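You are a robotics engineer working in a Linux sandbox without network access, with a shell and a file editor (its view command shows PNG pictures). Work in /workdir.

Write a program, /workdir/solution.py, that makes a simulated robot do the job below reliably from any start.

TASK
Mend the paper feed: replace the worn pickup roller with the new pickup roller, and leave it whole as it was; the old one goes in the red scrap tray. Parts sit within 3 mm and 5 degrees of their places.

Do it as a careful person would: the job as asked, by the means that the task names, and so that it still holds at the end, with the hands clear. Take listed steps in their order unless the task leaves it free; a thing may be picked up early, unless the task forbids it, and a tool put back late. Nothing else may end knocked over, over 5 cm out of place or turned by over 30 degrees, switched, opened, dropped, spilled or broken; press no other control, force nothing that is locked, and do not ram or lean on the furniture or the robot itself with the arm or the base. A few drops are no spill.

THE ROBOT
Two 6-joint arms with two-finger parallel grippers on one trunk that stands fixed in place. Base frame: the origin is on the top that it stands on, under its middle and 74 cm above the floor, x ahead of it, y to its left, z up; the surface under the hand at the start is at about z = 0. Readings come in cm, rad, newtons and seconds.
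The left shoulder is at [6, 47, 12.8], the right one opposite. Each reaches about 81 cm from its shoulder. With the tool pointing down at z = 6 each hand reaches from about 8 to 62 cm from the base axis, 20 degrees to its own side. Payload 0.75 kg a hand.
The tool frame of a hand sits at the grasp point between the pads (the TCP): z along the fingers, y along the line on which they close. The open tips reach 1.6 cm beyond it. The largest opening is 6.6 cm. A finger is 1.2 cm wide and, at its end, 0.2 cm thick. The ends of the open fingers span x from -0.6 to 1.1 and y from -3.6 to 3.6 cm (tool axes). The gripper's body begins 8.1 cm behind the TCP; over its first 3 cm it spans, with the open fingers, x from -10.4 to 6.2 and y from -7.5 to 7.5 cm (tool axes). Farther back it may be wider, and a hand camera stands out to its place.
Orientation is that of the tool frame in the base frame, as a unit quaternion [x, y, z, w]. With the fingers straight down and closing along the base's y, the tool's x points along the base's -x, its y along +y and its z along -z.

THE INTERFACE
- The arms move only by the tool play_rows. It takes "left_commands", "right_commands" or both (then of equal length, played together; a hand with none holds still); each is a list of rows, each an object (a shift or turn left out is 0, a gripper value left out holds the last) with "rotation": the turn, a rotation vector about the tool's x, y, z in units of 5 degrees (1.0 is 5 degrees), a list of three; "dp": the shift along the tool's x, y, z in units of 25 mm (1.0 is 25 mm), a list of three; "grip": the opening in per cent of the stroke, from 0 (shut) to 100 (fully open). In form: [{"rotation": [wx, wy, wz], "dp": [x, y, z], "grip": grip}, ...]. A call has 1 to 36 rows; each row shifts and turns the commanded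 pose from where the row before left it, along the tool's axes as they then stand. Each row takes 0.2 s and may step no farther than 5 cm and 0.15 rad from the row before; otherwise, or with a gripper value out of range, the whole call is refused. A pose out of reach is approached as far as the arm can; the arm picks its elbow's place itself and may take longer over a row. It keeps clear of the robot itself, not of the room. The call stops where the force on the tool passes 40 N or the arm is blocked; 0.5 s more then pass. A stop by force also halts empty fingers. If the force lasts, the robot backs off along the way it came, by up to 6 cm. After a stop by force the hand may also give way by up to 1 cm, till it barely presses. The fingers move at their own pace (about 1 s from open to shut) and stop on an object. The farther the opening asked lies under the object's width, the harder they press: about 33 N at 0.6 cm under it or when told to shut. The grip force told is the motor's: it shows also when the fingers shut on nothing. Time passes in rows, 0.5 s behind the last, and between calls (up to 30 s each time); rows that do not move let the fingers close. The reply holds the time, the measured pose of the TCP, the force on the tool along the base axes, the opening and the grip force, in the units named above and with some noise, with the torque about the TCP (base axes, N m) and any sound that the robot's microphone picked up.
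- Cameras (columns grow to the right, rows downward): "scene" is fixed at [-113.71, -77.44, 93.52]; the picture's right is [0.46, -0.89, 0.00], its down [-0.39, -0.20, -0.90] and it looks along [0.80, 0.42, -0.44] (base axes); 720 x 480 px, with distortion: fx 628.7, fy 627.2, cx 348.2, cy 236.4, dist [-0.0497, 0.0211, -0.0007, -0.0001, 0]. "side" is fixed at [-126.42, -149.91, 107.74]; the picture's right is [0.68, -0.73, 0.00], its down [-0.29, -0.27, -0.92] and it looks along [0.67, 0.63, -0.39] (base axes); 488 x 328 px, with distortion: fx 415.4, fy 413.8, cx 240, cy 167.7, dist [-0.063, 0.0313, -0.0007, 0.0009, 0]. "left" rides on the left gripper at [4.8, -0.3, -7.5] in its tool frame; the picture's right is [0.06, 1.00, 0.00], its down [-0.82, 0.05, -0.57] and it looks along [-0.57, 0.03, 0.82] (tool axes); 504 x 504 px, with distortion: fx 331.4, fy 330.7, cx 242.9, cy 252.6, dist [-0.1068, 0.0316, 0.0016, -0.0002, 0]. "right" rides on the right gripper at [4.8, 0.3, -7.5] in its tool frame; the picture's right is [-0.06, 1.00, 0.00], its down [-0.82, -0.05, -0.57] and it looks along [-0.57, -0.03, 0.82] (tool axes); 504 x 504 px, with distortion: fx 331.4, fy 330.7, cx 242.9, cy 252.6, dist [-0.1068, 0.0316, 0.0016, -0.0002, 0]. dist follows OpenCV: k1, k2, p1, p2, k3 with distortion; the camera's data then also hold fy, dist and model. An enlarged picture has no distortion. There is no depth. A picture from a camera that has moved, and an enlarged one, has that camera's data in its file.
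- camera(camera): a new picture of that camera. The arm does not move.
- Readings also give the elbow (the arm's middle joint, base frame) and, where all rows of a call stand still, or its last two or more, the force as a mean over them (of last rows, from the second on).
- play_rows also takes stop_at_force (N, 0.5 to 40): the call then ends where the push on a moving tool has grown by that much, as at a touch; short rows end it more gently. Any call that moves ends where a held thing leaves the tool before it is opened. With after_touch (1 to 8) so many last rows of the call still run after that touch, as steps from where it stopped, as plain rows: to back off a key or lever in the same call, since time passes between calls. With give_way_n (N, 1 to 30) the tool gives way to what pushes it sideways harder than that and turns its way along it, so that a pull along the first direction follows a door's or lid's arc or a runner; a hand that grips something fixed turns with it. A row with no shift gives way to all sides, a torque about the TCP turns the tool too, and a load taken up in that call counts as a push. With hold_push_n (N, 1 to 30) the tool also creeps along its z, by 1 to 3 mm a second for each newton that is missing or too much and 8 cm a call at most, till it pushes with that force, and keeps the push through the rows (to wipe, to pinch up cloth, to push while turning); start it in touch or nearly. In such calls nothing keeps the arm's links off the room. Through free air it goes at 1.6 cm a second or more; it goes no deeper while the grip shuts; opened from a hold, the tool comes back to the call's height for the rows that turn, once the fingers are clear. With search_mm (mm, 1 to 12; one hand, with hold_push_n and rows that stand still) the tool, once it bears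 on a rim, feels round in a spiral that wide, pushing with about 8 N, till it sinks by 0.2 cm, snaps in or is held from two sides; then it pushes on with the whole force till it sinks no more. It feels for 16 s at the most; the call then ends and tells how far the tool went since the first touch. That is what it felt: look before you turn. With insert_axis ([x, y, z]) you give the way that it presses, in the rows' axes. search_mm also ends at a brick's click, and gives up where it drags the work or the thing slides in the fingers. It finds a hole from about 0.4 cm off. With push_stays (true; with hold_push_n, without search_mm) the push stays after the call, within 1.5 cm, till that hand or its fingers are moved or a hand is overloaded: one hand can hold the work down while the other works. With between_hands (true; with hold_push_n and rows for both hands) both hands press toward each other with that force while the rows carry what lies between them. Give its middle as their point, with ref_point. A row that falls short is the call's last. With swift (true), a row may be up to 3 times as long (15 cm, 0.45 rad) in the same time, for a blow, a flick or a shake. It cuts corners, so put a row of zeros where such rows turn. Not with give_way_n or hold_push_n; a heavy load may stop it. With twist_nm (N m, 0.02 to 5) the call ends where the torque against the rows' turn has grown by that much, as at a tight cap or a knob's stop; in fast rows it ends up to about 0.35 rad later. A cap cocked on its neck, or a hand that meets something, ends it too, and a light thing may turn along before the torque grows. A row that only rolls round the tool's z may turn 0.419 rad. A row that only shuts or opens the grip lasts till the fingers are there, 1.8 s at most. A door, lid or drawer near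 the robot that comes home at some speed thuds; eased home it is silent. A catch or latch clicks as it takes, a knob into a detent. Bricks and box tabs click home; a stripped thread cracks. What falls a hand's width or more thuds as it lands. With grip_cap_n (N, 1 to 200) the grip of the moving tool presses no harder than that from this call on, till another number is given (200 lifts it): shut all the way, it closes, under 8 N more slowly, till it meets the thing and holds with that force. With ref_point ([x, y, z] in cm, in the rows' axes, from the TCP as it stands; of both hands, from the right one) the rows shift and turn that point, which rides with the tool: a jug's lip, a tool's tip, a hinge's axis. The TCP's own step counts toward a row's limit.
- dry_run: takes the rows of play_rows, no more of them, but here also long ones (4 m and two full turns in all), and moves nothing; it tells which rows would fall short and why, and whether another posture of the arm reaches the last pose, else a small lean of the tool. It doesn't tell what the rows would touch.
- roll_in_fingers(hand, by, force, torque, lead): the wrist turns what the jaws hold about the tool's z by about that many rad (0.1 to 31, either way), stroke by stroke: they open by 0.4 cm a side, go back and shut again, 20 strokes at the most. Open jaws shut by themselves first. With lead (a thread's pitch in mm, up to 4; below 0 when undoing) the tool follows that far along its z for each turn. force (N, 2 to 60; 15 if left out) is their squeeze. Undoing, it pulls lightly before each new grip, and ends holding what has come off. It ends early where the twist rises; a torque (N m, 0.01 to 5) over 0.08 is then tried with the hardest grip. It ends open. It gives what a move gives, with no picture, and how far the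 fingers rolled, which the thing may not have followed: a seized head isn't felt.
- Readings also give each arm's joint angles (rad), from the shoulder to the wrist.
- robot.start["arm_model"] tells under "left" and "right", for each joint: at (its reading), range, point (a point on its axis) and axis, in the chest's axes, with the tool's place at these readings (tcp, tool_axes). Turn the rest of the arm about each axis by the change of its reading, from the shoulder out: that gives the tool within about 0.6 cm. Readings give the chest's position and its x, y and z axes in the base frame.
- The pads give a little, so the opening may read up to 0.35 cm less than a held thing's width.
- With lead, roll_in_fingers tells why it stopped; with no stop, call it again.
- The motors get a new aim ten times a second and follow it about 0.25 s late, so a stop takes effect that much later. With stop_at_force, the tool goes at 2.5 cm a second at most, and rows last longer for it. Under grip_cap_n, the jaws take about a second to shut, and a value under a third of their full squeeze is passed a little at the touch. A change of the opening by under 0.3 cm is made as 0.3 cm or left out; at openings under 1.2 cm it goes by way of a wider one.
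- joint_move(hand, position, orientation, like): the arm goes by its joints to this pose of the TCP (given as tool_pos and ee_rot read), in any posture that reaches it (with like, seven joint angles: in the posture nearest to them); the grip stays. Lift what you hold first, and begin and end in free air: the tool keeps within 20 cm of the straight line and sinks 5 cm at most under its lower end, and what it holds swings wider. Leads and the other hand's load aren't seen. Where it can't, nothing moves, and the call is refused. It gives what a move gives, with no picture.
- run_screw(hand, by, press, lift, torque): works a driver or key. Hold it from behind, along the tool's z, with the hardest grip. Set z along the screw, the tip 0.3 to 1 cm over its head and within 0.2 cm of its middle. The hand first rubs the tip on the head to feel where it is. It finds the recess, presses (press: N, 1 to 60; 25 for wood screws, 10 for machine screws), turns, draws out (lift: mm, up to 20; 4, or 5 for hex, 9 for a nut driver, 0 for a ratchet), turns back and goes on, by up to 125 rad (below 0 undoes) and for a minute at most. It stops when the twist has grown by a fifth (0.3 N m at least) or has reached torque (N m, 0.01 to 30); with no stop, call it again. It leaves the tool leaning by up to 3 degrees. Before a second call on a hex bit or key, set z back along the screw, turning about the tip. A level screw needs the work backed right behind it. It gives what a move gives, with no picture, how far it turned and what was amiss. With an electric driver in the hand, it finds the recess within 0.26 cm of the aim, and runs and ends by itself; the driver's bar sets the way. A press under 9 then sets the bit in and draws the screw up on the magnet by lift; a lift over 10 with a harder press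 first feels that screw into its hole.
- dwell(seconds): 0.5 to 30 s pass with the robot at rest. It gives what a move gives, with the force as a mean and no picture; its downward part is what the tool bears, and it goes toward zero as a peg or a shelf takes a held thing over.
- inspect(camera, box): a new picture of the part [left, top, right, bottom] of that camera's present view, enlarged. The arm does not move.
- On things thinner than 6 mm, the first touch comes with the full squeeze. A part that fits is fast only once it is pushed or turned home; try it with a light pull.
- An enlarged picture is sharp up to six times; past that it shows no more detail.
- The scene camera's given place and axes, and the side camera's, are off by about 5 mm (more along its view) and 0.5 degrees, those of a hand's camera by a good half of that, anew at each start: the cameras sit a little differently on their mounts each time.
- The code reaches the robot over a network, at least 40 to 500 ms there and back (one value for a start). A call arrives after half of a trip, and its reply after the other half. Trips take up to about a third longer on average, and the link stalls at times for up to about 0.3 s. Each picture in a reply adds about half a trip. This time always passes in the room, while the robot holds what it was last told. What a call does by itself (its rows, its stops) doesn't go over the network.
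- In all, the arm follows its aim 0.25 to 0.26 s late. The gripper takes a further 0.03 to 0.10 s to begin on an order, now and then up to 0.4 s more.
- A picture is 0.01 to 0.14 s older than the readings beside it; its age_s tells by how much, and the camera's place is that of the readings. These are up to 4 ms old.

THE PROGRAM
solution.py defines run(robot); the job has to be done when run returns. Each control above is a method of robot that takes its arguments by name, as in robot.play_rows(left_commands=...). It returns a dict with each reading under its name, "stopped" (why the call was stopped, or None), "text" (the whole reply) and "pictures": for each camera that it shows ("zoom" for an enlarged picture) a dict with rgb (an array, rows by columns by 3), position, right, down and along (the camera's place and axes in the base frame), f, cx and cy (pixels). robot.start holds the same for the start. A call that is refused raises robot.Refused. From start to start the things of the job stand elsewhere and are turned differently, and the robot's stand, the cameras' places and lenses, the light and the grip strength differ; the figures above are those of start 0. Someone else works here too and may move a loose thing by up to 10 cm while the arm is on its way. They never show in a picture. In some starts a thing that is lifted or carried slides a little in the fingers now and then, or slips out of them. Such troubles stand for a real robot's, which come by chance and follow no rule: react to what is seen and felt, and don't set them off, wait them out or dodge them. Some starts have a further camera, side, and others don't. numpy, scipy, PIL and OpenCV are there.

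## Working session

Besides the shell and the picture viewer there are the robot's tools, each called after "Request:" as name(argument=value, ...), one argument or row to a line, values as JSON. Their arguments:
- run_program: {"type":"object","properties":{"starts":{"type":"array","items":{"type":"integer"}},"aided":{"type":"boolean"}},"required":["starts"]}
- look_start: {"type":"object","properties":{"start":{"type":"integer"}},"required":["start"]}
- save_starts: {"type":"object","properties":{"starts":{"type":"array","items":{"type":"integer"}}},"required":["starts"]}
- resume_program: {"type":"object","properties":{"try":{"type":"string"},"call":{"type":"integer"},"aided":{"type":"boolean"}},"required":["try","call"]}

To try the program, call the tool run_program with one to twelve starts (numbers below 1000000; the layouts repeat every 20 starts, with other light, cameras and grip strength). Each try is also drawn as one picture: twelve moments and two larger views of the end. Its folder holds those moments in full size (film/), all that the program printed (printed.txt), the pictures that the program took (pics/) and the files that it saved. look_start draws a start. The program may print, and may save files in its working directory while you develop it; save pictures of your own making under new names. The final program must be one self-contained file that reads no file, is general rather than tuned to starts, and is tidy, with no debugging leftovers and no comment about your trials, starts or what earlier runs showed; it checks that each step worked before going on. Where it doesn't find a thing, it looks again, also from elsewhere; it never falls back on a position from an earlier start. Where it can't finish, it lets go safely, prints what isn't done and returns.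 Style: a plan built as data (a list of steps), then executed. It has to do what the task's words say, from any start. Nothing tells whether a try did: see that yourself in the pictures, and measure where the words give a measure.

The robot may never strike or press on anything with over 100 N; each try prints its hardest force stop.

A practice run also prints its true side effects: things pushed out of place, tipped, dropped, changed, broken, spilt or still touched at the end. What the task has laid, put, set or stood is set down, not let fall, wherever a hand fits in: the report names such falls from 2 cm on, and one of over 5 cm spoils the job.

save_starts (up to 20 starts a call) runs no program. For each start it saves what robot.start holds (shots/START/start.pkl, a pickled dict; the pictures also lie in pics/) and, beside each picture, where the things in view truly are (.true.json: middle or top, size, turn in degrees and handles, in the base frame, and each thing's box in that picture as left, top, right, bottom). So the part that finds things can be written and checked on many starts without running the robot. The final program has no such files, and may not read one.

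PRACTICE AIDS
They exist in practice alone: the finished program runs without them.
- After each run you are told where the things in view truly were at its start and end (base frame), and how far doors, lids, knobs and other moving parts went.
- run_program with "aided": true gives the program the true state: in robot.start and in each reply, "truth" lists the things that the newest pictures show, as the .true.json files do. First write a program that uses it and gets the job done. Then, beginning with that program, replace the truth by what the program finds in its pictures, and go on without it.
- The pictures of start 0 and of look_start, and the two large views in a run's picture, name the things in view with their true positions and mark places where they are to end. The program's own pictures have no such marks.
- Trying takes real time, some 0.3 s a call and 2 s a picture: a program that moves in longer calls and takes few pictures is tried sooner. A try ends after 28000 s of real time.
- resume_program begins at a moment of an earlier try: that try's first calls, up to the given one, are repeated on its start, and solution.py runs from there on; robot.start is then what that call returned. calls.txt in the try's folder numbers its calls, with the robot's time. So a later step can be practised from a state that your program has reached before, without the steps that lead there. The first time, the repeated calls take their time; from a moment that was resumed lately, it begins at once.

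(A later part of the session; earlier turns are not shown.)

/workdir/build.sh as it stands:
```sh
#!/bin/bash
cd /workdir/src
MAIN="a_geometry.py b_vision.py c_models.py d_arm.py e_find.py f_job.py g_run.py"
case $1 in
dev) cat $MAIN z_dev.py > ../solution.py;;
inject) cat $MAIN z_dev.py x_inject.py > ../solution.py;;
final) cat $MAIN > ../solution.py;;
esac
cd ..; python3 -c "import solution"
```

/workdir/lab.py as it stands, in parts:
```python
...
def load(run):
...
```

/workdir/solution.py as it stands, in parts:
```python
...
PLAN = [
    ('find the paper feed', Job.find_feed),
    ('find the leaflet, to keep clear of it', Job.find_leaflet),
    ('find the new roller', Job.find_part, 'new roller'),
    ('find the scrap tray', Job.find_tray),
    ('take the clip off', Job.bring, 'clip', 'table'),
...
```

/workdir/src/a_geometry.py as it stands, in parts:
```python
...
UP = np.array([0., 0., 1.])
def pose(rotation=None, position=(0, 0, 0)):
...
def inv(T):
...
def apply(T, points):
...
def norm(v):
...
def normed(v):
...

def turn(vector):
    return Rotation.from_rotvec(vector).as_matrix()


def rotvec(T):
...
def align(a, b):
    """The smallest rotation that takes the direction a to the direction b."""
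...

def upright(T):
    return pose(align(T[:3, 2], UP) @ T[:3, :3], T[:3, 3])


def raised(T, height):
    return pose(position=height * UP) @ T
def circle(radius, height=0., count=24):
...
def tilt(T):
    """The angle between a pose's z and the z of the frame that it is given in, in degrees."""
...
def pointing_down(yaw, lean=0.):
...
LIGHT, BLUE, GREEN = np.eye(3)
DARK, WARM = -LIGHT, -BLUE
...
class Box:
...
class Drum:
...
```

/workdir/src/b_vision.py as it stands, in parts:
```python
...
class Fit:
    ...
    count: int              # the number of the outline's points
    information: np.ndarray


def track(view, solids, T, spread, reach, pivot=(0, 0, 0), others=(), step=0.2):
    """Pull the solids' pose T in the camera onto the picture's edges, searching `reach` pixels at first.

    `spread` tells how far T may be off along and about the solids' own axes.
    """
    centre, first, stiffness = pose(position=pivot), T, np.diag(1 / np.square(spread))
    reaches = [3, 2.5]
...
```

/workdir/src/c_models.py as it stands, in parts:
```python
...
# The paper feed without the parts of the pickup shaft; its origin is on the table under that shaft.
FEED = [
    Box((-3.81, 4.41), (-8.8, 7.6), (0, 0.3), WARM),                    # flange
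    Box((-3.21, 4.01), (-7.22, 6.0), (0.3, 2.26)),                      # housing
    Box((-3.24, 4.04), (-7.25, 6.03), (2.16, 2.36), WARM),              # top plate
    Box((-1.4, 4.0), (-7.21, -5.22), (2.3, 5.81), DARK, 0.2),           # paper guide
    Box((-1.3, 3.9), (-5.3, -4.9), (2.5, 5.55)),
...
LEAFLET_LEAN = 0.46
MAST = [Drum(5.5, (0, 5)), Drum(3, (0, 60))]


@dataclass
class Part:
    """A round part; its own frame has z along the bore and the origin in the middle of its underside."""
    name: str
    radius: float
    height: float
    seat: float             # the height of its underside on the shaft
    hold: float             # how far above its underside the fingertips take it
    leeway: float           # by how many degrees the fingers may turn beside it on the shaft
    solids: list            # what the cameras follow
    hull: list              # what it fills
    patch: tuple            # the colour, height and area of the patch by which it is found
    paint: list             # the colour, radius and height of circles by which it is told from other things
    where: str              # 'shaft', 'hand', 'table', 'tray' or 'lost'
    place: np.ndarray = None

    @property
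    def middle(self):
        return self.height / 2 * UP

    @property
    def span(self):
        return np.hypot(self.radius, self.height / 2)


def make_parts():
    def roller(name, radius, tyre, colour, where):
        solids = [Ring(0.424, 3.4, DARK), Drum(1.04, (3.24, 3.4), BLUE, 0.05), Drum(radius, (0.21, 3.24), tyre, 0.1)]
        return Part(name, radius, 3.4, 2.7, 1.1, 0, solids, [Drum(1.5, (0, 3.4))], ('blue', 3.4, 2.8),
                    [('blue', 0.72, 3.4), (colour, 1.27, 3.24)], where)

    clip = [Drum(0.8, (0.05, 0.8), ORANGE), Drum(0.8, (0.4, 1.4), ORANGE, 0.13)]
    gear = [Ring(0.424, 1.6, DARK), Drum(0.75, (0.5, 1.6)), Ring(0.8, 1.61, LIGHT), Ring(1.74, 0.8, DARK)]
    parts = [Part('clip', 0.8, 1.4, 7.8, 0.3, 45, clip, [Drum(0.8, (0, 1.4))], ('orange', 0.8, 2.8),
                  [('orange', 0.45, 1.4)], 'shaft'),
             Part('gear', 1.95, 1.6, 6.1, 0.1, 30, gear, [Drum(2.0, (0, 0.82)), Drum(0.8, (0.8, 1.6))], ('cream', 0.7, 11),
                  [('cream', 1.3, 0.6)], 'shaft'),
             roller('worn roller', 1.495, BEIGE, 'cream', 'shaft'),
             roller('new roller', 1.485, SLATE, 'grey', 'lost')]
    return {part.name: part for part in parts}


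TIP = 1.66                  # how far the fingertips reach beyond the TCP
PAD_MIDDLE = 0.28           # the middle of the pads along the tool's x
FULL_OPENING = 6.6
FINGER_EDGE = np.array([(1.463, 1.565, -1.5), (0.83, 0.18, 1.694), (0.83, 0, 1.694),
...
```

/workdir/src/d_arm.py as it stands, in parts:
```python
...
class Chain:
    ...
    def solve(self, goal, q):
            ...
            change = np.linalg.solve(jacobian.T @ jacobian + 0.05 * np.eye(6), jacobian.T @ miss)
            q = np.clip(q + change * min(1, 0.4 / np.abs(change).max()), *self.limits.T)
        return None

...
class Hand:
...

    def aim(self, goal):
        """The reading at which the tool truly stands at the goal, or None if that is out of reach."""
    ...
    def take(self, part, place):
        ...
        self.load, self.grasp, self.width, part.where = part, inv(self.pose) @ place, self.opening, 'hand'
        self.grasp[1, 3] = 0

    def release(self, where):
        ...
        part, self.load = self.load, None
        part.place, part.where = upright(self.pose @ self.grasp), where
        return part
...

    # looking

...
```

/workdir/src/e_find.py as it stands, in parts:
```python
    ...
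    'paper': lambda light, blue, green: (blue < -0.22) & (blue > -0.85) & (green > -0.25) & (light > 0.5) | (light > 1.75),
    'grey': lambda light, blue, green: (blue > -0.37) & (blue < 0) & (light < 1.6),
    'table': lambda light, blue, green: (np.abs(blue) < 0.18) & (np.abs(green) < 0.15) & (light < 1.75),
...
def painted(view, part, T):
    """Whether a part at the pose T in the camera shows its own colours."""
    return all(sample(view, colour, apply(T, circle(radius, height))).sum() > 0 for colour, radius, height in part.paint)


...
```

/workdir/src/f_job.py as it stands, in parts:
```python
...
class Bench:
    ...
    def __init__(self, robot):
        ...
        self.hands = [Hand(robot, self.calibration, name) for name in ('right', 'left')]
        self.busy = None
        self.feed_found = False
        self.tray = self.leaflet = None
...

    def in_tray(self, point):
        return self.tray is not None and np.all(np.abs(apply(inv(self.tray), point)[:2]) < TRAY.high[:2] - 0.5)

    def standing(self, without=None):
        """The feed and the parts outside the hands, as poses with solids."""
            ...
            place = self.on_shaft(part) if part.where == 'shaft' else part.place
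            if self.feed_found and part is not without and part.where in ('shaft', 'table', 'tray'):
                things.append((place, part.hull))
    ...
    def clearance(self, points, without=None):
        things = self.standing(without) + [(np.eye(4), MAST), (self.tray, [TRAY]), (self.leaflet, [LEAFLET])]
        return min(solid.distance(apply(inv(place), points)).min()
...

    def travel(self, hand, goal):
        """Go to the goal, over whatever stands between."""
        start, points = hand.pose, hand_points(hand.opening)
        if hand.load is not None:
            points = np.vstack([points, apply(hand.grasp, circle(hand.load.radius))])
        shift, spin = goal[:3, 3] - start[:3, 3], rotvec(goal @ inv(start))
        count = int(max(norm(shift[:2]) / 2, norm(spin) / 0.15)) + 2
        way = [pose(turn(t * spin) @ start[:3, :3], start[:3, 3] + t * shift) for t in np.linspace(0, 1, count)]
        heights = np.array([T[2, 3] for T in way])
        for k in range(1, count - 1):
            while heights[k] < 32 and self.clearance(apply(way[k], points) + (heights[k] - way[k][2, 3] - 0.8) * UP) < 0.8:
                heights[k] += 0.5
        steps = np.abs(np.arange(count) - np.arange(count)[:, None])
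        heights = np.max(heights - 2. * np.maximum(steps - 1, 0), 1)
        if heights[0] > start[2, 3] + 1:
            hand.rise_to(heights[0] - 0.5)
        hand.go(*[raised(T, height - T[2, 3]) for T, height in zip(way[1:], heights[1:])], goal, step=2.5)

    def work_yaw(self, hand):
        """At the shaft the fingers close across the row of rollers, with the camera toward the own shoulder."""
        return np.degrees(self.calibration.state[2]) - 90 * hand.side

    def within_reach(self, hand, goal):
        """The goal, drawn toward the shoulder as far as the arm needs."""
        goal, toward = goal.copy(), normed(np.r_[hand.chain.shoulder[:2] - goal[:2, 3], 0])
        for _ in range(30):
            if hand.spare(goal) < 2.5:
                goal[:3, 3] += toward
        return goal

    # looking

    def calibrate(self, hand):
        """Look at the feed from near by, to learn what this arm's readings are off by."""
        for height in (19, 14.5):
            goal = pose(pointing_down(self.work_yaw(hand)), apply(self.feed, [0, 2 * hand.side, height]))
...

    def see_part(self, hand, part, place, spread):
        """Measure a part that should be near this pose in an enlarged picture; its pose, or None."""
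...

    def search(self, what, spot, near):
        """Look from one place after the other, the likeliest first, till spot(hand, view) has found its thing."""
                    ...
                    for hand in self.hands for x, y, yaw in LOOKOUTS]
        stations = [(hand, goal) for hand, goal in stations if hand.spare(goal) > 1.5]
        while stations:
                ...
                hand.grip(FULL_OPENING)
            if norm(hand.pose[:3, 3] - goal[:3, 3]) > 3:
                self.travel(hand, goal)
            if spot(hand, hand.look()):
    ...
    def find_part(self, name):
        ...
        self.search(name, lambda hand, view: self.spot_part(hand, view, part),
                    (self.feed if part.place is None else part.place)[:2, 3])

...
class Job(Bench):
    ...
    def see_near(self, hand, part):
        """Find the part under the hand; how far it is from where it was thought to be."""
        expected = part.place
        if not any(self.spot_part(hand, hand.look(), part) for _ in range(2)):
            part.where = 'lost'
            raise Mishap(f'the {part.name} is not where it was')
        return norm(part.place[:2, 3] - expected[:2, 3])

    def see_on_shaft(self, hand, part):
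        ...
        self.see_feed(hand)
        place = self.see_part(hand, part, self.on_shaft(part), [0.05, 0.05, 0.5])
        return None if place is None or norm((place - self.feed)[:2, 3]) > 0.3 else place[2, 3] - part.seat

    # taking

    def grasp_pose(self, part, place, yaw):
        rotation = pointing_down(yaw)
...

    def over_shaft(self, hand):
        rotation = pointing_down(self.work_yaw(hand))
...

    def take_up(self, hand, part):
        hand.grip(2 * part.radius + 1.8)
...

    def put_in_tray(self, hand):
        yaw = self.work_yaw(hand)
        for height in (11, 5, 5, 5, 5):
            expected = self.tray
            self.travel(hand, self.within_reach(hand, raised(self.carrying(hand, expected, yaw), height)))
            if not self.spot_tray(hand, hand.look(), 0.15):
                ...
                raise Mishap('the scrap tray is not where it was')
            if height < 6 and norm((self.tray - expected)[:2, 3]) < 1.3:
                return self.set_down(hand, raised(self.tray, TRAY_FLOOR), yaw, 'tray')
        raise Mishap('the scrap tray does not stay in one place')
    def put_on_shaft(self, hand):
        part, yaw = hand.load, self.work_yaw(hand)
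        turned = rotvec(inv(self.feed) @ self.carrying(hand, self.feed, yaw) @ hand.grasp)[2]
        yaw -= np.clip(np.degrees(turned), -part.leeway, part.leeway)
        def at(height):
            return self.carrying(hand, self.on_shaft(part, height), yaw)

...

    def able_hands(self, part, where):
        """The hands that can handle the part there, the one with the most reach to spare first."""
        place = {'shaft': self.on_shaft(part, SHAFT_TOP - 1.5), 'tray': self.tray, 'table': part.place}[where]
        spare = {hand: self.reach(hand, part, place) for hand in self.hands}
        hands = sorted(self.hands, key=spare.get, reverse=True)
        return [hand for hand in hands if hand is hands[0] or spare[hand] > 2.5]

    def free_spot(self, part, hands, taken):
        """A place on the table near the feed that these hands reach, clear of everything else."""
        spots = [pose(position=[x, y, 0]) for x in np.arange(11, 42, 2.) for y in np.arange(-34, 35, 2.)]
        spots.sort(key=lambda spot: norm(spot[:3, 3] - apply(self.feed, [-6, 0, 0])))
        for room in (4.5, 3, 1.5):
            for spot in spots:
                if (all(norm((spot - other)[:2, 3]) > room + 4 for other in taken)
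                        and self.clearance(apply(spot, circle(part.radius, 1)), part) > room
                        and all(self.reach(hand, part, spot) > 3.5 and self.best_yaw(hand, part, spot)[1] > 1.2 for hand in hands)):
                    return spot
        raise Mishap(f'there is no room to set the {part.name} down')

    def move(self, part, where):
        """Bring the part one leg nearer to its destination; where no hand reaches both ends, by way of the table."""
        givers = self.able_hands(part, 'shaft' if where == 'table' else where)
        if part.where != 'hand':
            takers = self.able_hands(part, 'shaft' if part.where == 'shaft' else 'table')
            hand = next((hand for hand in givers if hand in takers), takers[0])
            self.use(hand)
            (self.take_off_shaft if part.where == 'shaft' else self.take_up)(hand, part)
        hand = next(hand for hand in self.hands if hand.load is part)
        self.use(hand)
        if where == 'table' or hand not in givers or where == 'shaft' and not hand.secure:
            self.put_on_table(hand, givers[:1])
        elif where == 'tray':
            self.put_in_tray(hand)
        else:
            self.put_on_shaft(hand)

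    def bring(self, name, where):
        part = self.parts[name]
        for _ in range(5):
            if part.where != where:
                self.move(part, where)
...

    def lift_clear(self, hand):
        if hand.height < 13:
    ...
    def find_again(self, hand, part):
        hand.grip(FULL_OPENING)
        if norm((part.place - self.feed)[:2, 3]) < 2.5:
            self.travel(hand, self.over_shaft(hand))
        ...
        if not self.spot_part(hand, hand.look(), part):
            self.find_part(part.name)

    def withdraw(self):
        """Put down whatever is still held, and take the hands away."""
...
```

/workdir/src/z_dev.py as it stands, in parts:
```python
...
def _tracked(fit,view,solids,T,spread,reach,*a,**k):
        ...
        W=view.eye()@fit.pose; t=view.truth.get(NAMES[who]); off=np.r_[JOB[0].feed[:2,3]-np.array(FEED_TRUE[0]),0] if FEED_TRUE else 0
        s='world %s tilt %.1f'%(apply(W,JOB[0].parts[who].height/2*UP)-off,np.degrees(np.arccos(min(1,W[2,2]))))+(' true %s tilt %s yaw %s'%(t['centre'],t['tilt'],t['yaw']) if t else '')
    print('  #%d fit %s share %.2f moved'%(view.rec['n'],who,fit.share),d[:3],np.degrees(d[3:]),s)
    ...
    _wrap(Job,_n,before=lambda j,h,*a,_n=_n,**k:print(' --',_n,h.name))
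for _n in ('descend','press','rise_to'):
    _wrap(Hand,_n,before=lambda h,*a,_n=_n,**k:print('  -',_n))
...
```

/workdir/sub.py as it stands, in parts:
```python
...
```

View /workdir/v/m.png

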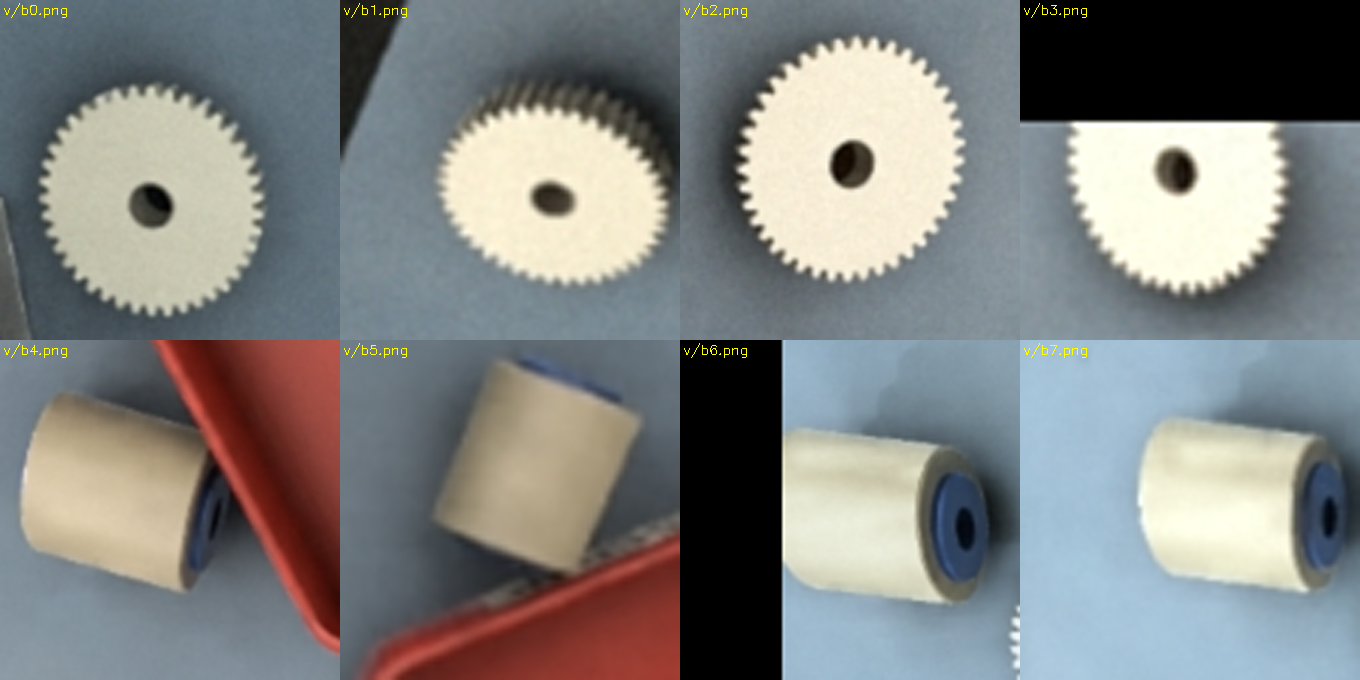

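```bash
cd /workdir; cp -r src src_v1; cat > /tmp/p.py <<'E'
from sub import sub
import re
sub('a_geometry.py','''def upright(T):
    return pose(align(T[:3, 2], UP) @ T[:3, :3], T[:3, 3])


''','')
s=open('src/c_models.py').read()
a=s.index('@dataclass\nclass Part'); b=s.index('TIP = 1.66')
s=s[:a]+'''@dataclass
class Part:
    """A round part; its own frame has z along the bore and the origin in the middle of its underside."""
    name: str
    radius: float
    height: float
    seat: float             # the height of its underside on the shaft
    hold: float             # how far above its underside the fingertips take it when it is upright
    leeway: float           # by how many degrees the fingers may turn beside it on the shaft
    lean: float             # by how many degrees the hand leans to either side to turn it over
    solids: list            # what the cameras follow
    hull: list              # what it fills, the widest piece first
    top: tuple              # the colour, height and area of the patch by which it is found when upright
    body: tuple             # the colour of its body, with the radius and height of a circle that shows it
    where: str              # 'shaft', 'hand', 'table', 'tray', 'feed' (loose on its plate) or 'lost'
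    place: np.ndarray = None

    @property
    def middle(self):
        return self.height / 2 * UP

    @property
    def span(self):
        return np.hypot(self.radius, self.height / 2)

    @property
    def spot(self):
        return self.foot(self.place)

    def foot(self, T):
        """The point of the support under the part at this pose."""
        return apply(T, self.middle) - (self.radius if on_side(T) else self.height / 2) * UP

    def settled(self, T, spot=None):
        """The nearest pose in which the part can rest, on an end or on its side; on that spot, if one is given."""
        axis = T[:3, 2]
        rotation = align(axis, normed(axis * ([1, 1, 0] if on_side(T) else UP))) @ T[:3, :3]
        T = pose(rotation, apply(T, self.middle) - rotation @ self.middle)
        return T if spot is None else pose(position=spot - self.foot(T)) @ T


def on_side(T):
    return 45 < tilt(T) < 135


def tumbled(T):
    return tilt(T) > 45


def make_parts():
    def roller(name, radius, tyre, colour, where):
        solids = [Ring(0.424, 3.4, DARK), Drum(1.04, (3.24, 3.4), BLUE, 0.05), Drum(radius, (0.21, 3.24), tyre, 0.1),
                  Ring(0.424, 0, DARK, facing=-1)]
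        return Part(name, radius, 3.4, seat=2.7, hold=1.1, leeway=0, lean=37, solids=solids, hull=[Drum(1.5, (0, 3.4))],
                    top=('blue', 3.4, 2.8), body=(colour, 1.27, 3.24), where=where)

    clip = [Drum(0.8, (0.05, 0.8), ORANGE), Drum(0.8, (0.4, 1.4), ORANGE, 0.13), Ring(0.424, 0, DARK, facing=-1)]
    gear = [Ring(0.424, 1.6, DARK), Drum(0.75, (0.5, 1.6)), Ring(0.8, 1.61, LIGHT), Ring(1.74, 0.8, DARK),
            Ring(0.424, 0, DARK, facing=-1), Ring(1.9, 0, LIGHT, facing=-1)]
    parts = [Part('clip', 0.8, 1.4, seat=7.8, hold=0.3, leeway=45, lean=35, solids=clip, hull=[Drum(0.8, (0, 1.4))],
                  top=('orange', 0.8, 2.8), body=('orange', 0.45, 0.7), where='shaft'),
             Part('gear', 1.95, 1.6, seat=6.1, hold=0.1, leeway=30, lean=44, solids=gear,
                  hull=[Drum(2.0, (0, 0.82)), Drum(0.8, (0.8, 1.6))],
                  top=('cream', 0.7, 11), body=('cream', 1.3, 0.6), where='shaft'),
             roller('worn roller', 1.495, BEIGE, 'cream', 'shaft'),
             roller('new roller', 1.485, SLATE, 'grey', 'lost')]
    return {part.name: part for part in parts}


'''+s[b:]
s=s.replace("""    Box((-3.24, 4.04), (-7.25, 6.03), (2.16, 2.36), WARM),              # top plate
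""","""    PLATE,
""").replace("FEED = [\n","PLATE = Box((-3.24, 4.04), (-7.25, 6.03), (2.16, 2.36), WARM)\nFEED = [\n")
s=s.replace("MAST = [Drum(5.5, (0, 5)), Drum(3, (0, 60))]","MAST, MAST_FOOT = Drum(3, (0, 60)), Drum(5.5, (0, 5))")
open('src/c_models.py','w').write(s)
sub('d_arm.py',"upright(self.pose @ self.grasp), where","part.settled(self.pose @ self.grasp), where")
sub('d_arm.py',"""        self.grasp[1, 3] = 0
""","""        self.grasp[1, 3] -= apply(self.grasp, part.middle)[1]
""")
sub('e_find.py',"(blue > -0.37) & (blue < 0) & (light < 1.6)","(blue > -0.37) & (blue < -0.13) & (light < 1.6)")
sub('e_find.py','''    return all(sample(view, colour, apply(T, circle(radius, height))).sum() > 0 for colour, radius, height in part.paint)
''','''    circles = [part.body]
    if normed(inv(T)[:3, 3] - part.height * UP)[2] > 0.4:
        circles.append((part.top[0], 0.62, part.height))
    return all(sample(view, colour, apply(T, circle(radius, height))).sum() > 0 for colour, radius, height in circles)
''')
sub('b_vision.py',"""    information: np.ndarray


def track""","""    information: np.ndarray

    @property
    def support(self):
        \"\"\"The points that speak for the fit, less those against it.\"\"\"
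        return self.count * (2 * self.share - 1)


def track""")
E
PYTHONPATH=. python3 /tmp/p.py; grep -n "def \|^class " src/f_job.py | wc -l
```

```text
57
```

```bash
cd /workdir; cat > /tmp/p.py <<'E'
from sub import sub
s=open('src/f_job.py').read()
def between(a,b,new):
    global s
    i=s.index(a); j=s.index(b,i); s=s[:i]+new+s[j:]
def rep(a,b):
    global s
    assert s.count(a)==1,(a,s.count(a)); s=s.replace(a,b)
rep("""        self.busy = None
""","""        self.trunk = [MAST, MAST_FOOT, *(Drum(7, (0, 18), at=hand.chain.shoulder[:2]) for hand in self.hands)]
        self.busy = None
""")
between("    def in_tray(","    def standing(",'''    def support(self, spot):
        """What a loose part at this spot rests on."""
        if self.tray is not None and np.all(np.abs(apply(inv(self.tray), spot)[:2]) < TRAY.high[:2] - 0.5):
            return 'tray'
        return 'feed' if PLATE.distance(apply(inv(self.feed), [spot]))[0] < 1 else 'table'

''')
rep("part.where in ('shaft', 'table', 'tray')","part.where not in ('hand', 'lost')")
rep("(np.eye(4), MAST)","(np.eye(4), self.trunk)")
between("    def travel(","    # looking",'''    def travel(self, hand, goal):
        """Go to the goal, round the mast and over whatever else stands between."""
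        start, points = hand.pose, hand.points()
        swing = (hand.yaw(goal) - hand.yaw(start)) * UP
        shift, spin = goal[:3, 3] - start[:3, 3], rotvec(inv(pose(turn(swing)) @ start) @ goal)
        count = int(max(norm(shift[:2]) / 2, norm(swing) / 0.15, norm(spin) / 0.15)) + 2
        way = [pose(turn(t * swing) @ start[:3, :3] @ turn(t * spin), start[:3, 3] + t * shift) for t in np.linspace(0, 1, count)]
        way[1:-1] = [self.cleared(T, points) for T in way[1:-1]]
        steps = np.abs(np.arange(count) - np.arange(count)[:, None])
        heights = np.max([T[2, 3] for T in way] - 2. * np.maximum(steps - 1, 0), 1)
        if heights[0] > start[2, 3] + 1:
            hand.rise_to(heights[0] - 0.5)
        way = [self.within_reach(hand, raised(T, height - T[2, 3]), 1) for T, height in zip(way[1:], heights[1:])]
        hand.go(*way, goal, step=2.5)

    def cleared(self, T, points):
        """The pose, moved out from the mast and up till these points of the tool are clear of everything."""
        while MAST.distance(apply(T, points)).min() < 1:
            T = pose(position=0.5 * normed(T[:3, 3] * [1, 1, 0])) @ T
        while T[2, 3] < 32 and self.clearance(apply(raised(T, -0.8), points)) < 0.8:
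            T = raised(T, 0.5)
        return T

    def within_reach(self, hand, goal, margin=2.5):
        """The goal, drawn toward the shoulder as far as the arm needs."""
        toward = pose(position=normed((hand.chain.shoulder - goal[:3, 3]) * [1, 1, 0]))
        while hand.chain.spare(goal) < margin + 2 and hand.spare(goal) < margin:
            goal = toward @ goal
        return goal

    def work_yaw(self, hand):
        """At the shaft the fingers close across the row of rollers, with the camera toward the own shoulder."""
        return np.degrees(self.calibration.state[2]) - 90 * hand.side

''')
between("    def see_part(","    def search(",'''    def fit_part(self, hand, view, part, place, aside, up, reach):
        """Fit a resting part whose place may be off by so much sideways and in height."""
        spread = [up, aside, aside, 0.2, 0.005, 0.001] if on_side(place) else [aside, aside, up, 0.005, 0.005, 0.001]
        return track(view, part.solids, inv(view.eye()) @ place, spread, reach, part.middle,
                     self.in_the_way(hand, view, part), 0.1)

    def see_part(self, hand, part, places, aside, up):
        """Measure a part that should be near one of these poses in an enlarged picture; its pose, or None."""
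        view = hand.look(apply(places[0], part.middle), part.span + 0.9)
        fits = [self.fit_part(hand, view, part, place, aside, up, 20) for place in places]
        fits = [fit for fit in fits if fit.share > 0.5 and painted(view, part, fit.pose)]
        return view.eye() @ max(fits, key=lambda fit: fit.support).pose if fits else None

    def guesses(self, view, part):
        """The poses in which the part may rest at the patches of its colours. A fallen one may lie in any way."""
        fallen = part.where == 'lost' and part.place is not None
        last = np.eye(4) if part.place is None else part.place
        if fallen:
            ways = [pose(None if tumbled(last) else last[:3, :3]), UPSIDE_DOWN, *map(lying, np.radians(range(0, 360, 30)))]
        else:
            ways = [lying(heading(last)) if on_side(last) else last]
        for level in (0., PLATE.high[2]) if fallen or part.where == 'feed' else (0.,):
            for way in ways:
                place = part.settled(way, level * UP)
                colour, height, area = part.top
                if tumbled(way):
                    colour, height, area = part.body[0], apply(place, part.middle)[2] - level, 2.5 * part.radius * part.span
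                points = [point for point in patches(view, colour, level + height, area)
                          if self.is_free(point, part) and (not level or self.support(point - height * UP) == 'feed')]
                for point in sorted(points, key=lambda point: self.away(part, point))[:4]:
                    yield part.settled(way, point - height * UP)

    def is_free(self, point, part):
        """Whether the point lies on the bench and outside all known things but this part."""
        things = self.standing(part) + ([] if self.leaflet is None else [(self.leaflet, [LEAFLET])])
        return 0 < point[0] < 55 and abs(point[1]) < 50 and all(
            solid.distance(apply(inv(place), [point]))[0] > 0.3 for place, solids in things for solid in solids)

    def away(self, part, point):
        return norm((point - (self.feed[:3, 3] if part.place is None else part.spot))[:2])

    def spot_part(self, hand, view, part):
        """Find a loose part in a whole picture, and make sure of it in an enlarged one."""
        fits = [self.fit_part(hand, view, part, guess, 1, 0.3,
                              np.clip(0.7 * view.focal[0] / norm((guess - view.eye())[:3, 3]), 5, 20))
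                for guess in self.guesses(view, part)]
        places = [view.eye() @ fit.pose for fit in sorted(fits, key=lambda fit: -fit.support) if fit.share > 0.35]
        for _ in range(4):
            if not places:
                break
            likeliest = min(places, key=lambda place: self.away(part, part.foot(place)))
            beside = [norm(part.foot(place) - part.foot(likeliest)) < 2 for place in places]
            found = self.see_part(hand, part, [place for place, near in zip(places, beside) if near], 0.5, 0.4)
            if found is not None:
                part.place = part.settled(found)
                part.where = self.support(part.spot)
                return True
            places = [place for place, near in zip(places, beside) if not near]
        return False

''')
rep("(self.feed if part.place is None else part.place)[:2, 3])","self.feed[:2, 3] if part.place is None else part.spot)")
rep("""        expected = part.place
        if not any(""","""        expected = part.spot
        if not any(""")
rep("return norm(part.place[:2, 3] - expected[:2, 3])","return self.away(part, expected)")
rep("self.see_part(hand, part, self.on_shaft(part), [0.05, 0.05, 0.5])","self.see_part(hand, part, [self.on_shaft(part)], 0.05, 0.5)")
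rep("    # taking\n",'''    def see_how_it_lies(self, part):
        """Look at a part that may have tumbled from a slant, which shows one of its ends."""
        for _ in range(3):
            hands, before, where = self.able_hands(part, part.where), part.place, part.where
            hand = self.busy if self.busy in hands else hands[0]
            self.use(hand)
            rotation = pointing_down(self.best_yaw(hand, part, before)[0])
            goal = pose(rotation, part.spot + 6 * rotation[:, 0] + 11 * UP)
            self.travel(hand, self.within_reach(hand, self.cleared(goal, hand.points())))
            part.where = 'lost'
            if not self.spot_part(hand, hand.look(), part):
                part.where = where
            if tilt(inv(before) @ part.place) < 20:
                return

    # taking
''')
between("    def grasp_pose(","    def over_shaft(",'''    def grasp_pose(self, part, place, yaw, lean=0.):
        rotation, tips = pointing_down(yaw, lean), apply(place, part.hold * UP)
        if lean or tumbled(place):
            waist, angle = apply(place, np.mean(part.hull[0].z) * UP), np.radians(abs(lean))
            room_below = waist[2] - part.foot(place)[2] - 0.2 - PAD_WIDTH / 2 * np.sin(angle)
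            tips = waist + min(0.8, room_below / np.cos(angle)) * rotation[:, 2]
        return pose(rotation, tips - rotation @ [PAD_MIDDLE, 0, TIP])

    def best_yaw(self, hand, part, place, leans=(0,)):
        """The yaw that leaves the hand most room at this place, at all these leans, and that room."""
        points, changes, options = hand_points(2 * part.radius + 1.4), range(0, 181, 15), []
        if on_side(place):
            along = (np.degrees(heading(place)) - self.work_yaw(hand)) * hand.side % 180
            changes = [change for change in (along, along - 180) if change > -60]
        for change in changes:
            yaw = self.work_yaw(hand) + change * hand.side
            grasps = [self.grasp_pose(part, place, yaw, lean) for lean in leans]
            room = min(self.clearance(apply(grasp, points), part) for grasp in grasps)
            if any(leans) and room > 0 and min(hand.spare(raised(grasp, up)) for grasp in grasps for up in (0, 6)) < 2.5:
                room = 0.
            options.append((min(room, 1.5) - abs(change) / 400, yaw, room))
        return max(options)[1:]

''')
between("    def take_up(","    def put_in_tray(",'''    def take_up(self, hand, part, to_turn):
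        """Take a loose part, unless it has been moved. One that is to be turned over is taken from a slant."""
        yaw, room = self.best_yaw(hand, part, part.place, (-part.lean, part.lean)) if to_turn else (0, 0)
        lean = part.lean if part.place[:3, 2] @ pointing_down(yaw)[:, 0] < -0.5 else -part.lean
        if room < 1 or part.where != 'table':
            yaw, lean = self.best_yaw(hand, part, part.place)[0], 0
        grasp = self.grasp_pose(part, part.place, yaw, lean)
        over = 2 * apply(part.place, part.middle)[2] - part.spot[2] - apply(grasp, [PAD_MIDDLE, 0, TIP])[2]
        hold = inv(part.place) @ grasp
        hand.grip(2 * part.radius + 1.8)
        self.travel(hand, raised(grasp, over + 3))
        if self.see_near(hand, part) > 1.2:
            return print(f'the {part.name} has been moved; following it')
        hand.descend(raised(part.place @ hold, over + 0.8))
        if self.see_near(hand, part) > 0.5:
            hand.rise_to(hand.height + 2)
            return print(f'the {part.name} has been moved; following it')
        if not hand.descend(part.place @ hold) and hand.height > (part.place @ hold)[2, 3] + 0.4:
            raise Mishap(f'something is in the way of the {part.name}')
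        hand.take(part, part.place)
        hand.rise_to(hand.height + 2)
        self.see_load(hand)

    # setting down

    def carrying(self, hand, spot, yaw, lean=0.):
        """The tool's pose that rests the held part on this spot; without a lean, squarely."""
        rotation = pointing_down(yaw, lean)
        place = hand.load.settled(pose(rotation) @ hand.grasp, spot)
        if not lean:
            return place @ inv(hand.grasp)
        return pose(rotation, apply(place, hand.load.middle) - rotation @ apply(hand.grasp, hand.load.middle))

    def best_lean(self, hand):
        """The lean at which the held part, let go, comes to rest nearest to upright."""
        def cost(lean):
            quarters = tilt(pose(pointing_down(0, lean)) @ hand.grasp) / 90
            off = abs(quarters - round(quarters))
            return off > 0.28, round(quarters), off

        return min((0, -hand.load.lean, hand.load.lean), key=cost)

    def let_go(self, hand, where):
        hand.ease()
        part = hand.release(where)
        hand.grip(2 * part.radius + 1.3)
        top = 2 * apply(part.place, part.middle)[2] - part.spot[2]
        hand.rise_to(max(top, SHAFT_TOP if where == 'shaft' else 0) + TIP + 2)

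    def set_down(self, hand, spot, where, yaw, lean=0.):
        part = hand.load
        self.see_load(hand)
        goal = self.carrying(hand, spot, yaw, lean)
        if not hand.descend(raised(goal, 1), hand.grasp[:3, 3], push=8) and hand.height > goal[2, 3] + 1.6:
            raise Mishap(f'something is in the way under the {part.name}')
        if hand.press(goal[2, 3] - 1.5, push=6, step=0.2):
            raise Mishap(f'the {part.name} meets nothing to stand on')
        self.let_go(hand, where)
        if lean or tumbled(part.place):
            self.see_how_it_lies(part)
        else:
            self.see_near(hand, part)

    def put_on_table(self, hand, takers=()):
        """Set the load down where the takers reach it too; a tumbled one where there is room to turn it over."""
        part, lean, taken = hand.load, self.best_lean(hand), []
        leans = (-part.lean, part.lean) if lean or tumbled(UPSIDE_DOWN @ hand.grasp) else (0,)
        for _ in range(4):
            spot = self.free_spot(part, [hand] if any(leans) else [hand, *takers], leans, taken)
            yaw, _ = self.best_yaw(hand, part, pose(position=spot), leans)
            self.travel(hand, raised(self.carrying(hand, spot, yaw, lean), HOVER))
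            view = hand.look()
            patch = spot + np.vstack([circle(radius) for radius in np.arange(0.5, part.radius + 1.6, 0.5)])
            if np.mean(sample(view, 'table', apply(inv(view.eye()), patch), self.in_the_way(hand, view)) < 0) < 0.1:
                break
            taken.append(spot)
        self.set_down(hand, spot, 'table', yaw, lean)

''')
rep("""            expected = self.tray
""","""            expected = self.tray[:3, 3]
""")
rep("""norm((self.tray - expected)[:2, 3]) < 1.3:
                return self.set_down(hand, raised(self.tray, TRAY_FLOOR), yaw, 'tray')""","""norm(self.tray[:3, 3] - expected) < 1.3:
                return self.set_down(hand, self.tray[:3, 3] + TRAY_FLOOR * UP, 'tray', yaw)""")
rep("self.carrying(hand, self.feed, yaw)","self.carrying(hand, self.feed[:3, 3], yaw)")
rep("self.carrying(hand, self.on_shaft(part, height), yaw)","self.carrying(hand, self.feed[:3, 3] + height * UP, yaw)")
between("    def able_hands(","    def lift_clear(",'''    def able_hands(self, part, where):
        """The hands that can handle the part there, the one with the most reach to spare first."""
        place = self.on_shaft(part, SHAFT_TOP - 1.5) if where == 'shaft' else part.place if where == part.where else self.tray
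        spare = {hand: self.reach(hand, part, place) for hand in self.hands}
        hands = sorted(self.hands, key=spare.get, reverse=True)
        return [hand for hand in hands if hand is hands[0] or spare[hand] > 2.5]

    def free_spot(self, part, hands, leans, taken):
        """A spot on the table near the feed where these hands have reach and room, clear of everything else."""
        def suits(hand, place):
            return self.reach(hand, part, place) > 3.5 and self.best_yaw(hand, part, place, leans)[1] > 1.2

        spots = [np.array([x, y, 0.]) for x in range(11, 42, 2) for y in range(-34, 35, 2)]
        spots.sort(key=lambda spot: norm(spot - apply(self.feed, [-6, 0, 0])))
        for room in (4.5, 3, 1.5):
            for spot in spots:
                if (all(norm(spot - other) > room + 4 for other in taken)
                        and self.clearance(spot + circle(part.radius, 1), part) > room
                        and all(suits(hand, pose(position=spot)) for hand in hands)):
                    return spot
        raise Mishap(f'there is no room to set the {part.name} down')

    def move(self, part, where):
        """Bring the part one leg nearer to its destination.

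        It goes by way of the table where no hand reaches both ends, and where it has to be turned or held afresh.
        """
        givers = self.able_hands(part, 'shaft' if where == 'table' else where)
        if part.where != 'hand':
            takers = self.able_hands(part, part.where)
            hand = next((hand for hand in givers if hand in takers), takers[0])
            self.use(hand)
            if part.where == 'shaft':
                self.take_off_shaft(hand, part)
            else:
                self.take_up(hand, part, where == 'shaft' and tumbled(part.place))
        if part.where == 'hand':
            hand = next(hand for hand in self.hands if hand.load is part)
            if where == 'table' or hand not in givers or where == 'shaft' and not hand.secure:
                self.put_on_table(hand, givers[:1])
            elif where == 'tray':
                self.put_in_tray(hand)
            else:
                self.put_on_shaft(hand)

    def bring(self, name, where):
        part = self.parts[name]
        for _ in range(10):
            if part.where != where:
                self.move(part, where)
        if part.where != where:
            raise Mishap(f'the {name} did not get to the {where}')
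        if where == 'shaft':
            self.press_home(self.busy, part)

''')
rep("norm((part.place - self.feed)[:2, 3]) < 2.5","self.away(part, self.feed[:3, 3]) < 2.5")
rep("""            self.find_part(part.name)
""","""            self.find_part(part.name)
        self.see_how_it_lies(part)
""")
rep("""            if norm(hand.pose[:3, 3] - goal[:3, 3]) > 3:
                self.travel(hand, goal)""","""            if norm(hand.pose[:3, 3] - goal[:3, 3]) > 3:
                self.travel(hand, self.within_reach(hand, goal))""")
rep("if hand.spare(goal) > 1.5]","if hand.chain.spare(goal) > 0]")
open('src/f_job.py','w').write(s)
sub('c_models.py','''def on_side(T):''','''UPSIDE_DOWN = pose(turn([0, np.pi, 0]))


def lying(direction):
    return pose(turn(direction * UP) @ turn([0, np.pi / 2, 0]))


def heading(T):
    return np.arctan2(T[1, 2], T[0, 2])


def on_side(T):''')
sub('c_models.py',"FULL_OPENING = 6.6","PAD_WIDTH = 1.2\nFULL_OPENING = 6.6")
sub('d_arm.py',"""            q = np.clip(q + change * min(1, 0.4 / np.abs(change).max()), *self.limits.T)
""","""            q = np.clip(wrapped(q + change * min(1, 0.4 / np.abs(change).max())), *self.limits.T)
""")
sub('a_geometry.py',"def turn(vector):","def wrapped(angle):\n    return (angle + np.pi) % (2 * np.pi) - np.pi\n\n\ndef turn(vector):")
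sub('d_arm.py',"""    def aim(self, goal):""","""    def yaw(self, T):
        \"\"\"The tool's turn about the vertical, counted from the middle of the wrist's range.\"\"\"
        return wrapped(np.arctan2(-T[0, 1], T[1, 1]) + 0.7 * self.side)

    def points(self):
        \"\"\"Points all over the hand and its load, in the tool's frame.\"\"\"
        ends = [] if self.load is None else [circle(self.load.radius, height) for height in (0, self.load.height)]
        return np.vstack([hand_points(self.opening), *(apply(self.grasp, end) for end in ends)])

    def aim(self, goal):""")
sub('z_dev.py',"""tilt %.1f'%(apply(W,JOB[0].parts[who].height/2*UP)-off,np.degrees(np.arccos(min(1,W[2,2]))))""","""tilt %.1f head %.0f n %d'%(apply(W,JOB[0].parts[who].height/2*UP)-off,tilt(W),np.degrees(heading(W)),fit.count)""")
sub('z_dev.py',"for _n in ('descend'","_wrap(Hand,'aim',lambda r,h,g:r is None and print('     no aim',h.name,g[:3,3],np.degrees(h.yaw(g)),'spare',h.chain.spare(g),h.joints))\nfor _n in ('descend'")
E
PYTHONPATH=. python3 /tmp/p.py; ./build.sh dev; grep -n "self.parts\['worn\|def recover" -A0 src/f_job.py
```

```text
572:    def recover(self):
--
579:        if self.tray is None and self.parts['worn roller'].where != 'shaft':
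```

```bash
cd /workdir; cat > /tmp/p.py <<'E'
from sub import sub
sub('f_job.py',"""        if self.tray is None and self.parts['worn roller'].where != 'shaft':
            self.find_tray()
""","")
sub('f_job.py',"""        givers = self.able_hands(part, 'shaft' if where == 'table' else where)
""","""        if where == 'tray' and self.tray is None:
            self.find_tray()
        givers = self.able_hands(part, 'shaft' if where == 'table' else where)
""")
sub('f_job.py',"""            hand = next(hand for hand in self.hands if hand.load is part)
""","""            hand = next(hand for hand in self.hands if hand.load is part)
            self.use(hand)
""")
E
PYTHONPATH=. python3 /tmp/p.py
cat > src/x_tip.py <<'E'
# ---- tip parts over on purpose
def tip(job,name,quarters):
    part=job.parts[name]
    for _ in range(6):
        if part.where!='hand':
            if round(tilt(part.place)/90)>=quarters: return
            hands=job.able_hands(part,part.where); hand=job.busy if job.busy in hands else hands[0]; job.use(hand)
            flip=on_side(part.place)
            if flip: part.lean*=-1
            job.take_up(hand,part,True)
            if flip: part.lean*=-1
        if part.where=='hand':
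            hand=job.busy; lean=np.degrees(np.arcsin(hand.pose[2,0])); say('TIP',name,'lean',round(lean))
            keep=Job.best_lean,Job.free_spot,Job.best_yaw; L=(-part.lean,part.lean)
            Job.best_lean=lambda j,h:-np.sign(lean)*part.lean if abs(lean)>15 else 0
            Job.free_spot=lambda j,p,h,l,t:keep[1](j,p,h,L,t); Job.best_yaw=lambda j,h,p,pl,l=(0,):keep[2](j,h,p,pl,L if h.load else l)
            try: job.put_on_table(hand)
            finally: Job.best_lean,Job.free_spot,Job.best_yaw=keep
            say('  now',round(tilt(part.place)),'true',TRUTH[NAMES[name]]['tilt'])
PLAN[4:]=[PLAN[4],('tip clip',tip,'clip',2),PLAN[5],('tip gear',tip,'gear',2),('worn',Job.bring,'worn roller','table'),('tip worn',tip,'worn roller',1),PLAN[6],('tip new',tip,'new roller',2)]+PLAN[7:]
E
sed -i 's/^final)/tip) cat $MAIN z_dev.py x_tip.py > ..\/solution.py;;\nfinal)/' build.sh; ./build.sh tip
```

```text
(no output)
```

Request:
run_program(
  starts=[0,4],
  aided=true,
)

```text
start 0: the program ran to its end; ended at 305 s after 269 calls; force stops 0; side effects: pf gear is still touched; picture: runs/019_start0/film.png
truly, at the start (base frame, cm): brake roller middle [29.0, -12.6, 4.4], turned -90.0 degrees; new pickup roller middle [13.6, -7.1, 1.7], turned 142.0 degrees; feed gear middle [29.0, -9.4, 6.9], turned -90.0 degrees; green shaft clip middle [29.0, -12.5, 6.9], turned -90.0 degrees; orange shaft clip middle [29.0, -9.4, 8.5], turned -90.0 degrees; worn pickup roller middle [29.0, -9.4, 4.4], turned -90.0 degrees; red scrap tray top [28.7, 12.8, 0.4], turned -77.0 degrees; scrap tray middle [28.7, 12.8, 1.2], turned -77.0 degrees; leaflet middle [55.6, -18.9, 13.3], turned -98.0 degrees
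truly, at the end (base frame, cm): brake roller middle [29.0, -12.6, 4.4], turned -90.0 degrees; new pickup roller middle [13.6, -7.1, 1.7], turned 142.0 degrees; feed gear middle [25.2, -26.9, 3.3], turned 124.0 degrees; green shaft clip middle [29.0, -12.5, 6.9], turned -90.0 degrees; orange shaft clip middle [16.6, -17.9, 0.7], turned -59.0 degrees; worn pickup roller middle [29.0, -9.4, 4.4], turned -91.0 degrees; red scrap tray top [28.7, 12.8, 0.4], turned -77.0 degrees; leaflet middle [55.6, -18.9, 13.3], turned -98.0 degrees; scrap tray middle [28.7, 12.8, 1.2], turned -77.0 degrees
#70 TIP clip lean 1
#89   now 0 true 0
#105 TIP clip lean -36
#126   now 90 true 90
#143 TIP clip lean -36
#162   now 180 true 180
#214 TIP gear lean 2
#233   now 0 true 0
#247 tip gear: the fingers missed the gear
#253 the gear has been moved; following it
#269 Traceback (most recent call last):
  File "solution.py", line 1601, in run
    try: _run(Spy(robot))
         ~~~~^^^^^^^^^^^^
  File "solution.py", line 1528, in run
    if not carry_out(job, *step):
           ~~~~~~~~~^^^^^^^^^^^^
  File "solution.py", line 1518, in carry_out
    action(job, *arguments)
    ~~~~~~^^^^^^^^^^^^^^^^^
  File "solution.py", line 1615, in tip
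    job.take_up(hand,part,True)
    ~~~~~~~~~~~^^^^^^^^^^^^^^^^
  File "solution.py", line 1560, in g
    r=f(*a,**k)
  File "solution.py", line 1268, in take_up
    self.see_load(hand)
    ~~~~~~~~~~~~~^^^^^^
  File "solution.py", line 1560, in g
    r=f(*a,**k)
  File "solution.py", line 1170, in see_load
    free = max((fit_from(slide @ hand.grasp, 0.1) for slide in slides), key=merit)
  File "solution.py", line 1170, in <genexpr>
    free = max((fit_from(slide @ hand.grasp, 0.1) for slide in slides), key=merit)
                ~~~~~~~~^^^^^^^^^^^^^^^^^^^^^^^^^
  File "solution.py", line 1162, in fit_from
    return track(view, part.solids, seen @ grasp, [0.3, 0.3, 0.3, freedom, freedom, 0.001], 22, part.middle, others, 0.1)
  File "solution.py", line 1560, in g
    r=f(*a,**k)
  File "solution.py", line 326, in track
    points, pixels, across, cue = contour(view, solids, T, others, step)
                                  ~~~~~~~^^^^^^^^^^^^^^^^^^^^^^^^^^^^^^^
  File "solution.py", line 263, in contour
    points, along, normal, cue, owner = (np.concatenate(column) for column in zip(*pieces))
    ^^^^^^^^^^^^^^^^^^^^^^^^^^^^^^^^^
ValueError: not enough values to unpack (expected 5, got 0)

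#269 cpu 22.307263518

start 4: the program ran to its end; ended at 465 s after 392 calls; force stops 0; side effects: pf gear is still touched; picture: runs/019_start4/film.png
truly, at the start (base frame, cm): brake roller middle [34.0, -7.6, 4.4], turned -90.0 degrees; new pickup roller middle [38.9, -20.3, 1.7], turned -172.0 degrees; feed gear middle [34.0, -4.4, 6.9], turned -90.0 degrees; green shaft clip middle [34.0, -7.6, 6.9], turned -90.0 degrees; orange shaft clip middle [34.0, -4.4, 8.5], turned -90.0 degrees; worn pickup roller middle [34.0, -4.4, 4.4], turned -90.0 degrees; red scrap tray top [29.7, 14.9, 0.4], turned -63.0 degrees; scrap tray middle [29.7, 14.9, 1.2], turned -63.0 degrees; leaflet middle [60.7, 6.5, 13.3], turned -77.0 degrees
truly, at the end (base frame, cm): brake roller middle [34.0, -7.6, 4.4], turned -90.0 degrees; new pickup roller middle [38.9, -20.3, 1.7], turned -172.0 degrees; feed gear middle [22.4, -14.4, 2.9], turned 122.0 degrees; green shaft clip middle [34.0, -7.6, 6.9], turned -90.0 degrees; orange shaft clip middle [24.6, -5.8, 0.8], turned -180.0 degrees; worn pickup roller middle [34.0, -4.4, 4.4], turned -90.0 degrees; red scrap tray top [29.7, 14.9, 0.4], turned -63.0 degrees; scrap tray middle [29.7, 14.9, 1.2], turned -63.0 degrees; leaflet middle [60.7, 6.5, 13.3], turned -77.0 degrees
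#71 TIP clip lean 2
#93   now 0 true 0
#110 TIP clip lean -37
#133   now 90 true 86
#151 TIP clip lean 2
#175   now 90 true 90
#193 TIP clip lean 2
#217   now 90 true 90
#235 TIP clip lean 2
#259   now 90 true 90
#277 TIP clip lean 2
#301   now 90 true 90
#353 TIP gear lean 2
#375   now 0 true 0
#392 Traceback (most recent call last):
  File "solution.py", line 1601, in run
    try: _run(Spy(robot))
         ~~~~^^^^^^^^^^^^
  File "solution.py", line 1528, in run
    if not carry_out(job, *step):
           ~~~~~~~~~^^^^^^^^^^^^
  File "solution.py", line 1518, in carry_out
    action(job, *arguments)
    ~~~~~~^^^^^^^^^^^^^^^^^
  File "solution.py", line 1615, in tip
    job.take_up(hand,part,True)
    ~~~~~~~~~~~^^^^^^^^^^^^^^^^
  File "solution.py", line 1560, in g
    r=f(*a,**k)
  File "solution.py", line 1268, in take_up
    self.see_load(hand)
    ~~~~~~~~~~~~~^^^^^^
  File "solution.py", line 1560, in g
    r=f(*a,**k)
  File "solution.py", line 1170, in see_load
    free = max((fit_from(slide @ hand.grasp, 0.1) for slide in slides), key=merit)
  File "solution.py", line 1170, in <genexpr>
    free = max((fit_from(slide @ hand.grasp, 0.1) for slide in slides), key=merit)
                ~~~~~~~~^^^^^^^^^^^^^^^^^^^^^^^^^
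  File "solution.py", line 1162, in fit_from
    return track(view, part.solids, seen @ grasp, [0.3, 0.3, 0.3, freedom, freedom, 0.001], 22, part.middle, others, 0.1)
  File "solution.py", line 1560, in g
    r=f(*a,**k)
  File "solution.py", line 326, in track
    points, pixels, across, cue = contour(view, solids, T, others, step)
                                  ~~~~~~~^^^^^^^^^^^^^^^^^^^^^^^^^^^^^^^
  File "solution.py", line 263, in contour
    points, along, normal, cue, owner = (np.concatenate(column) for column in zip(*pieces))
    ^^^^^^^^^^^^^^^^^^^^^^^^^^^^^^^^^
ValueError: not enough values to unpack (expected 5, got 0)

#392 cpu 29.638231763
```

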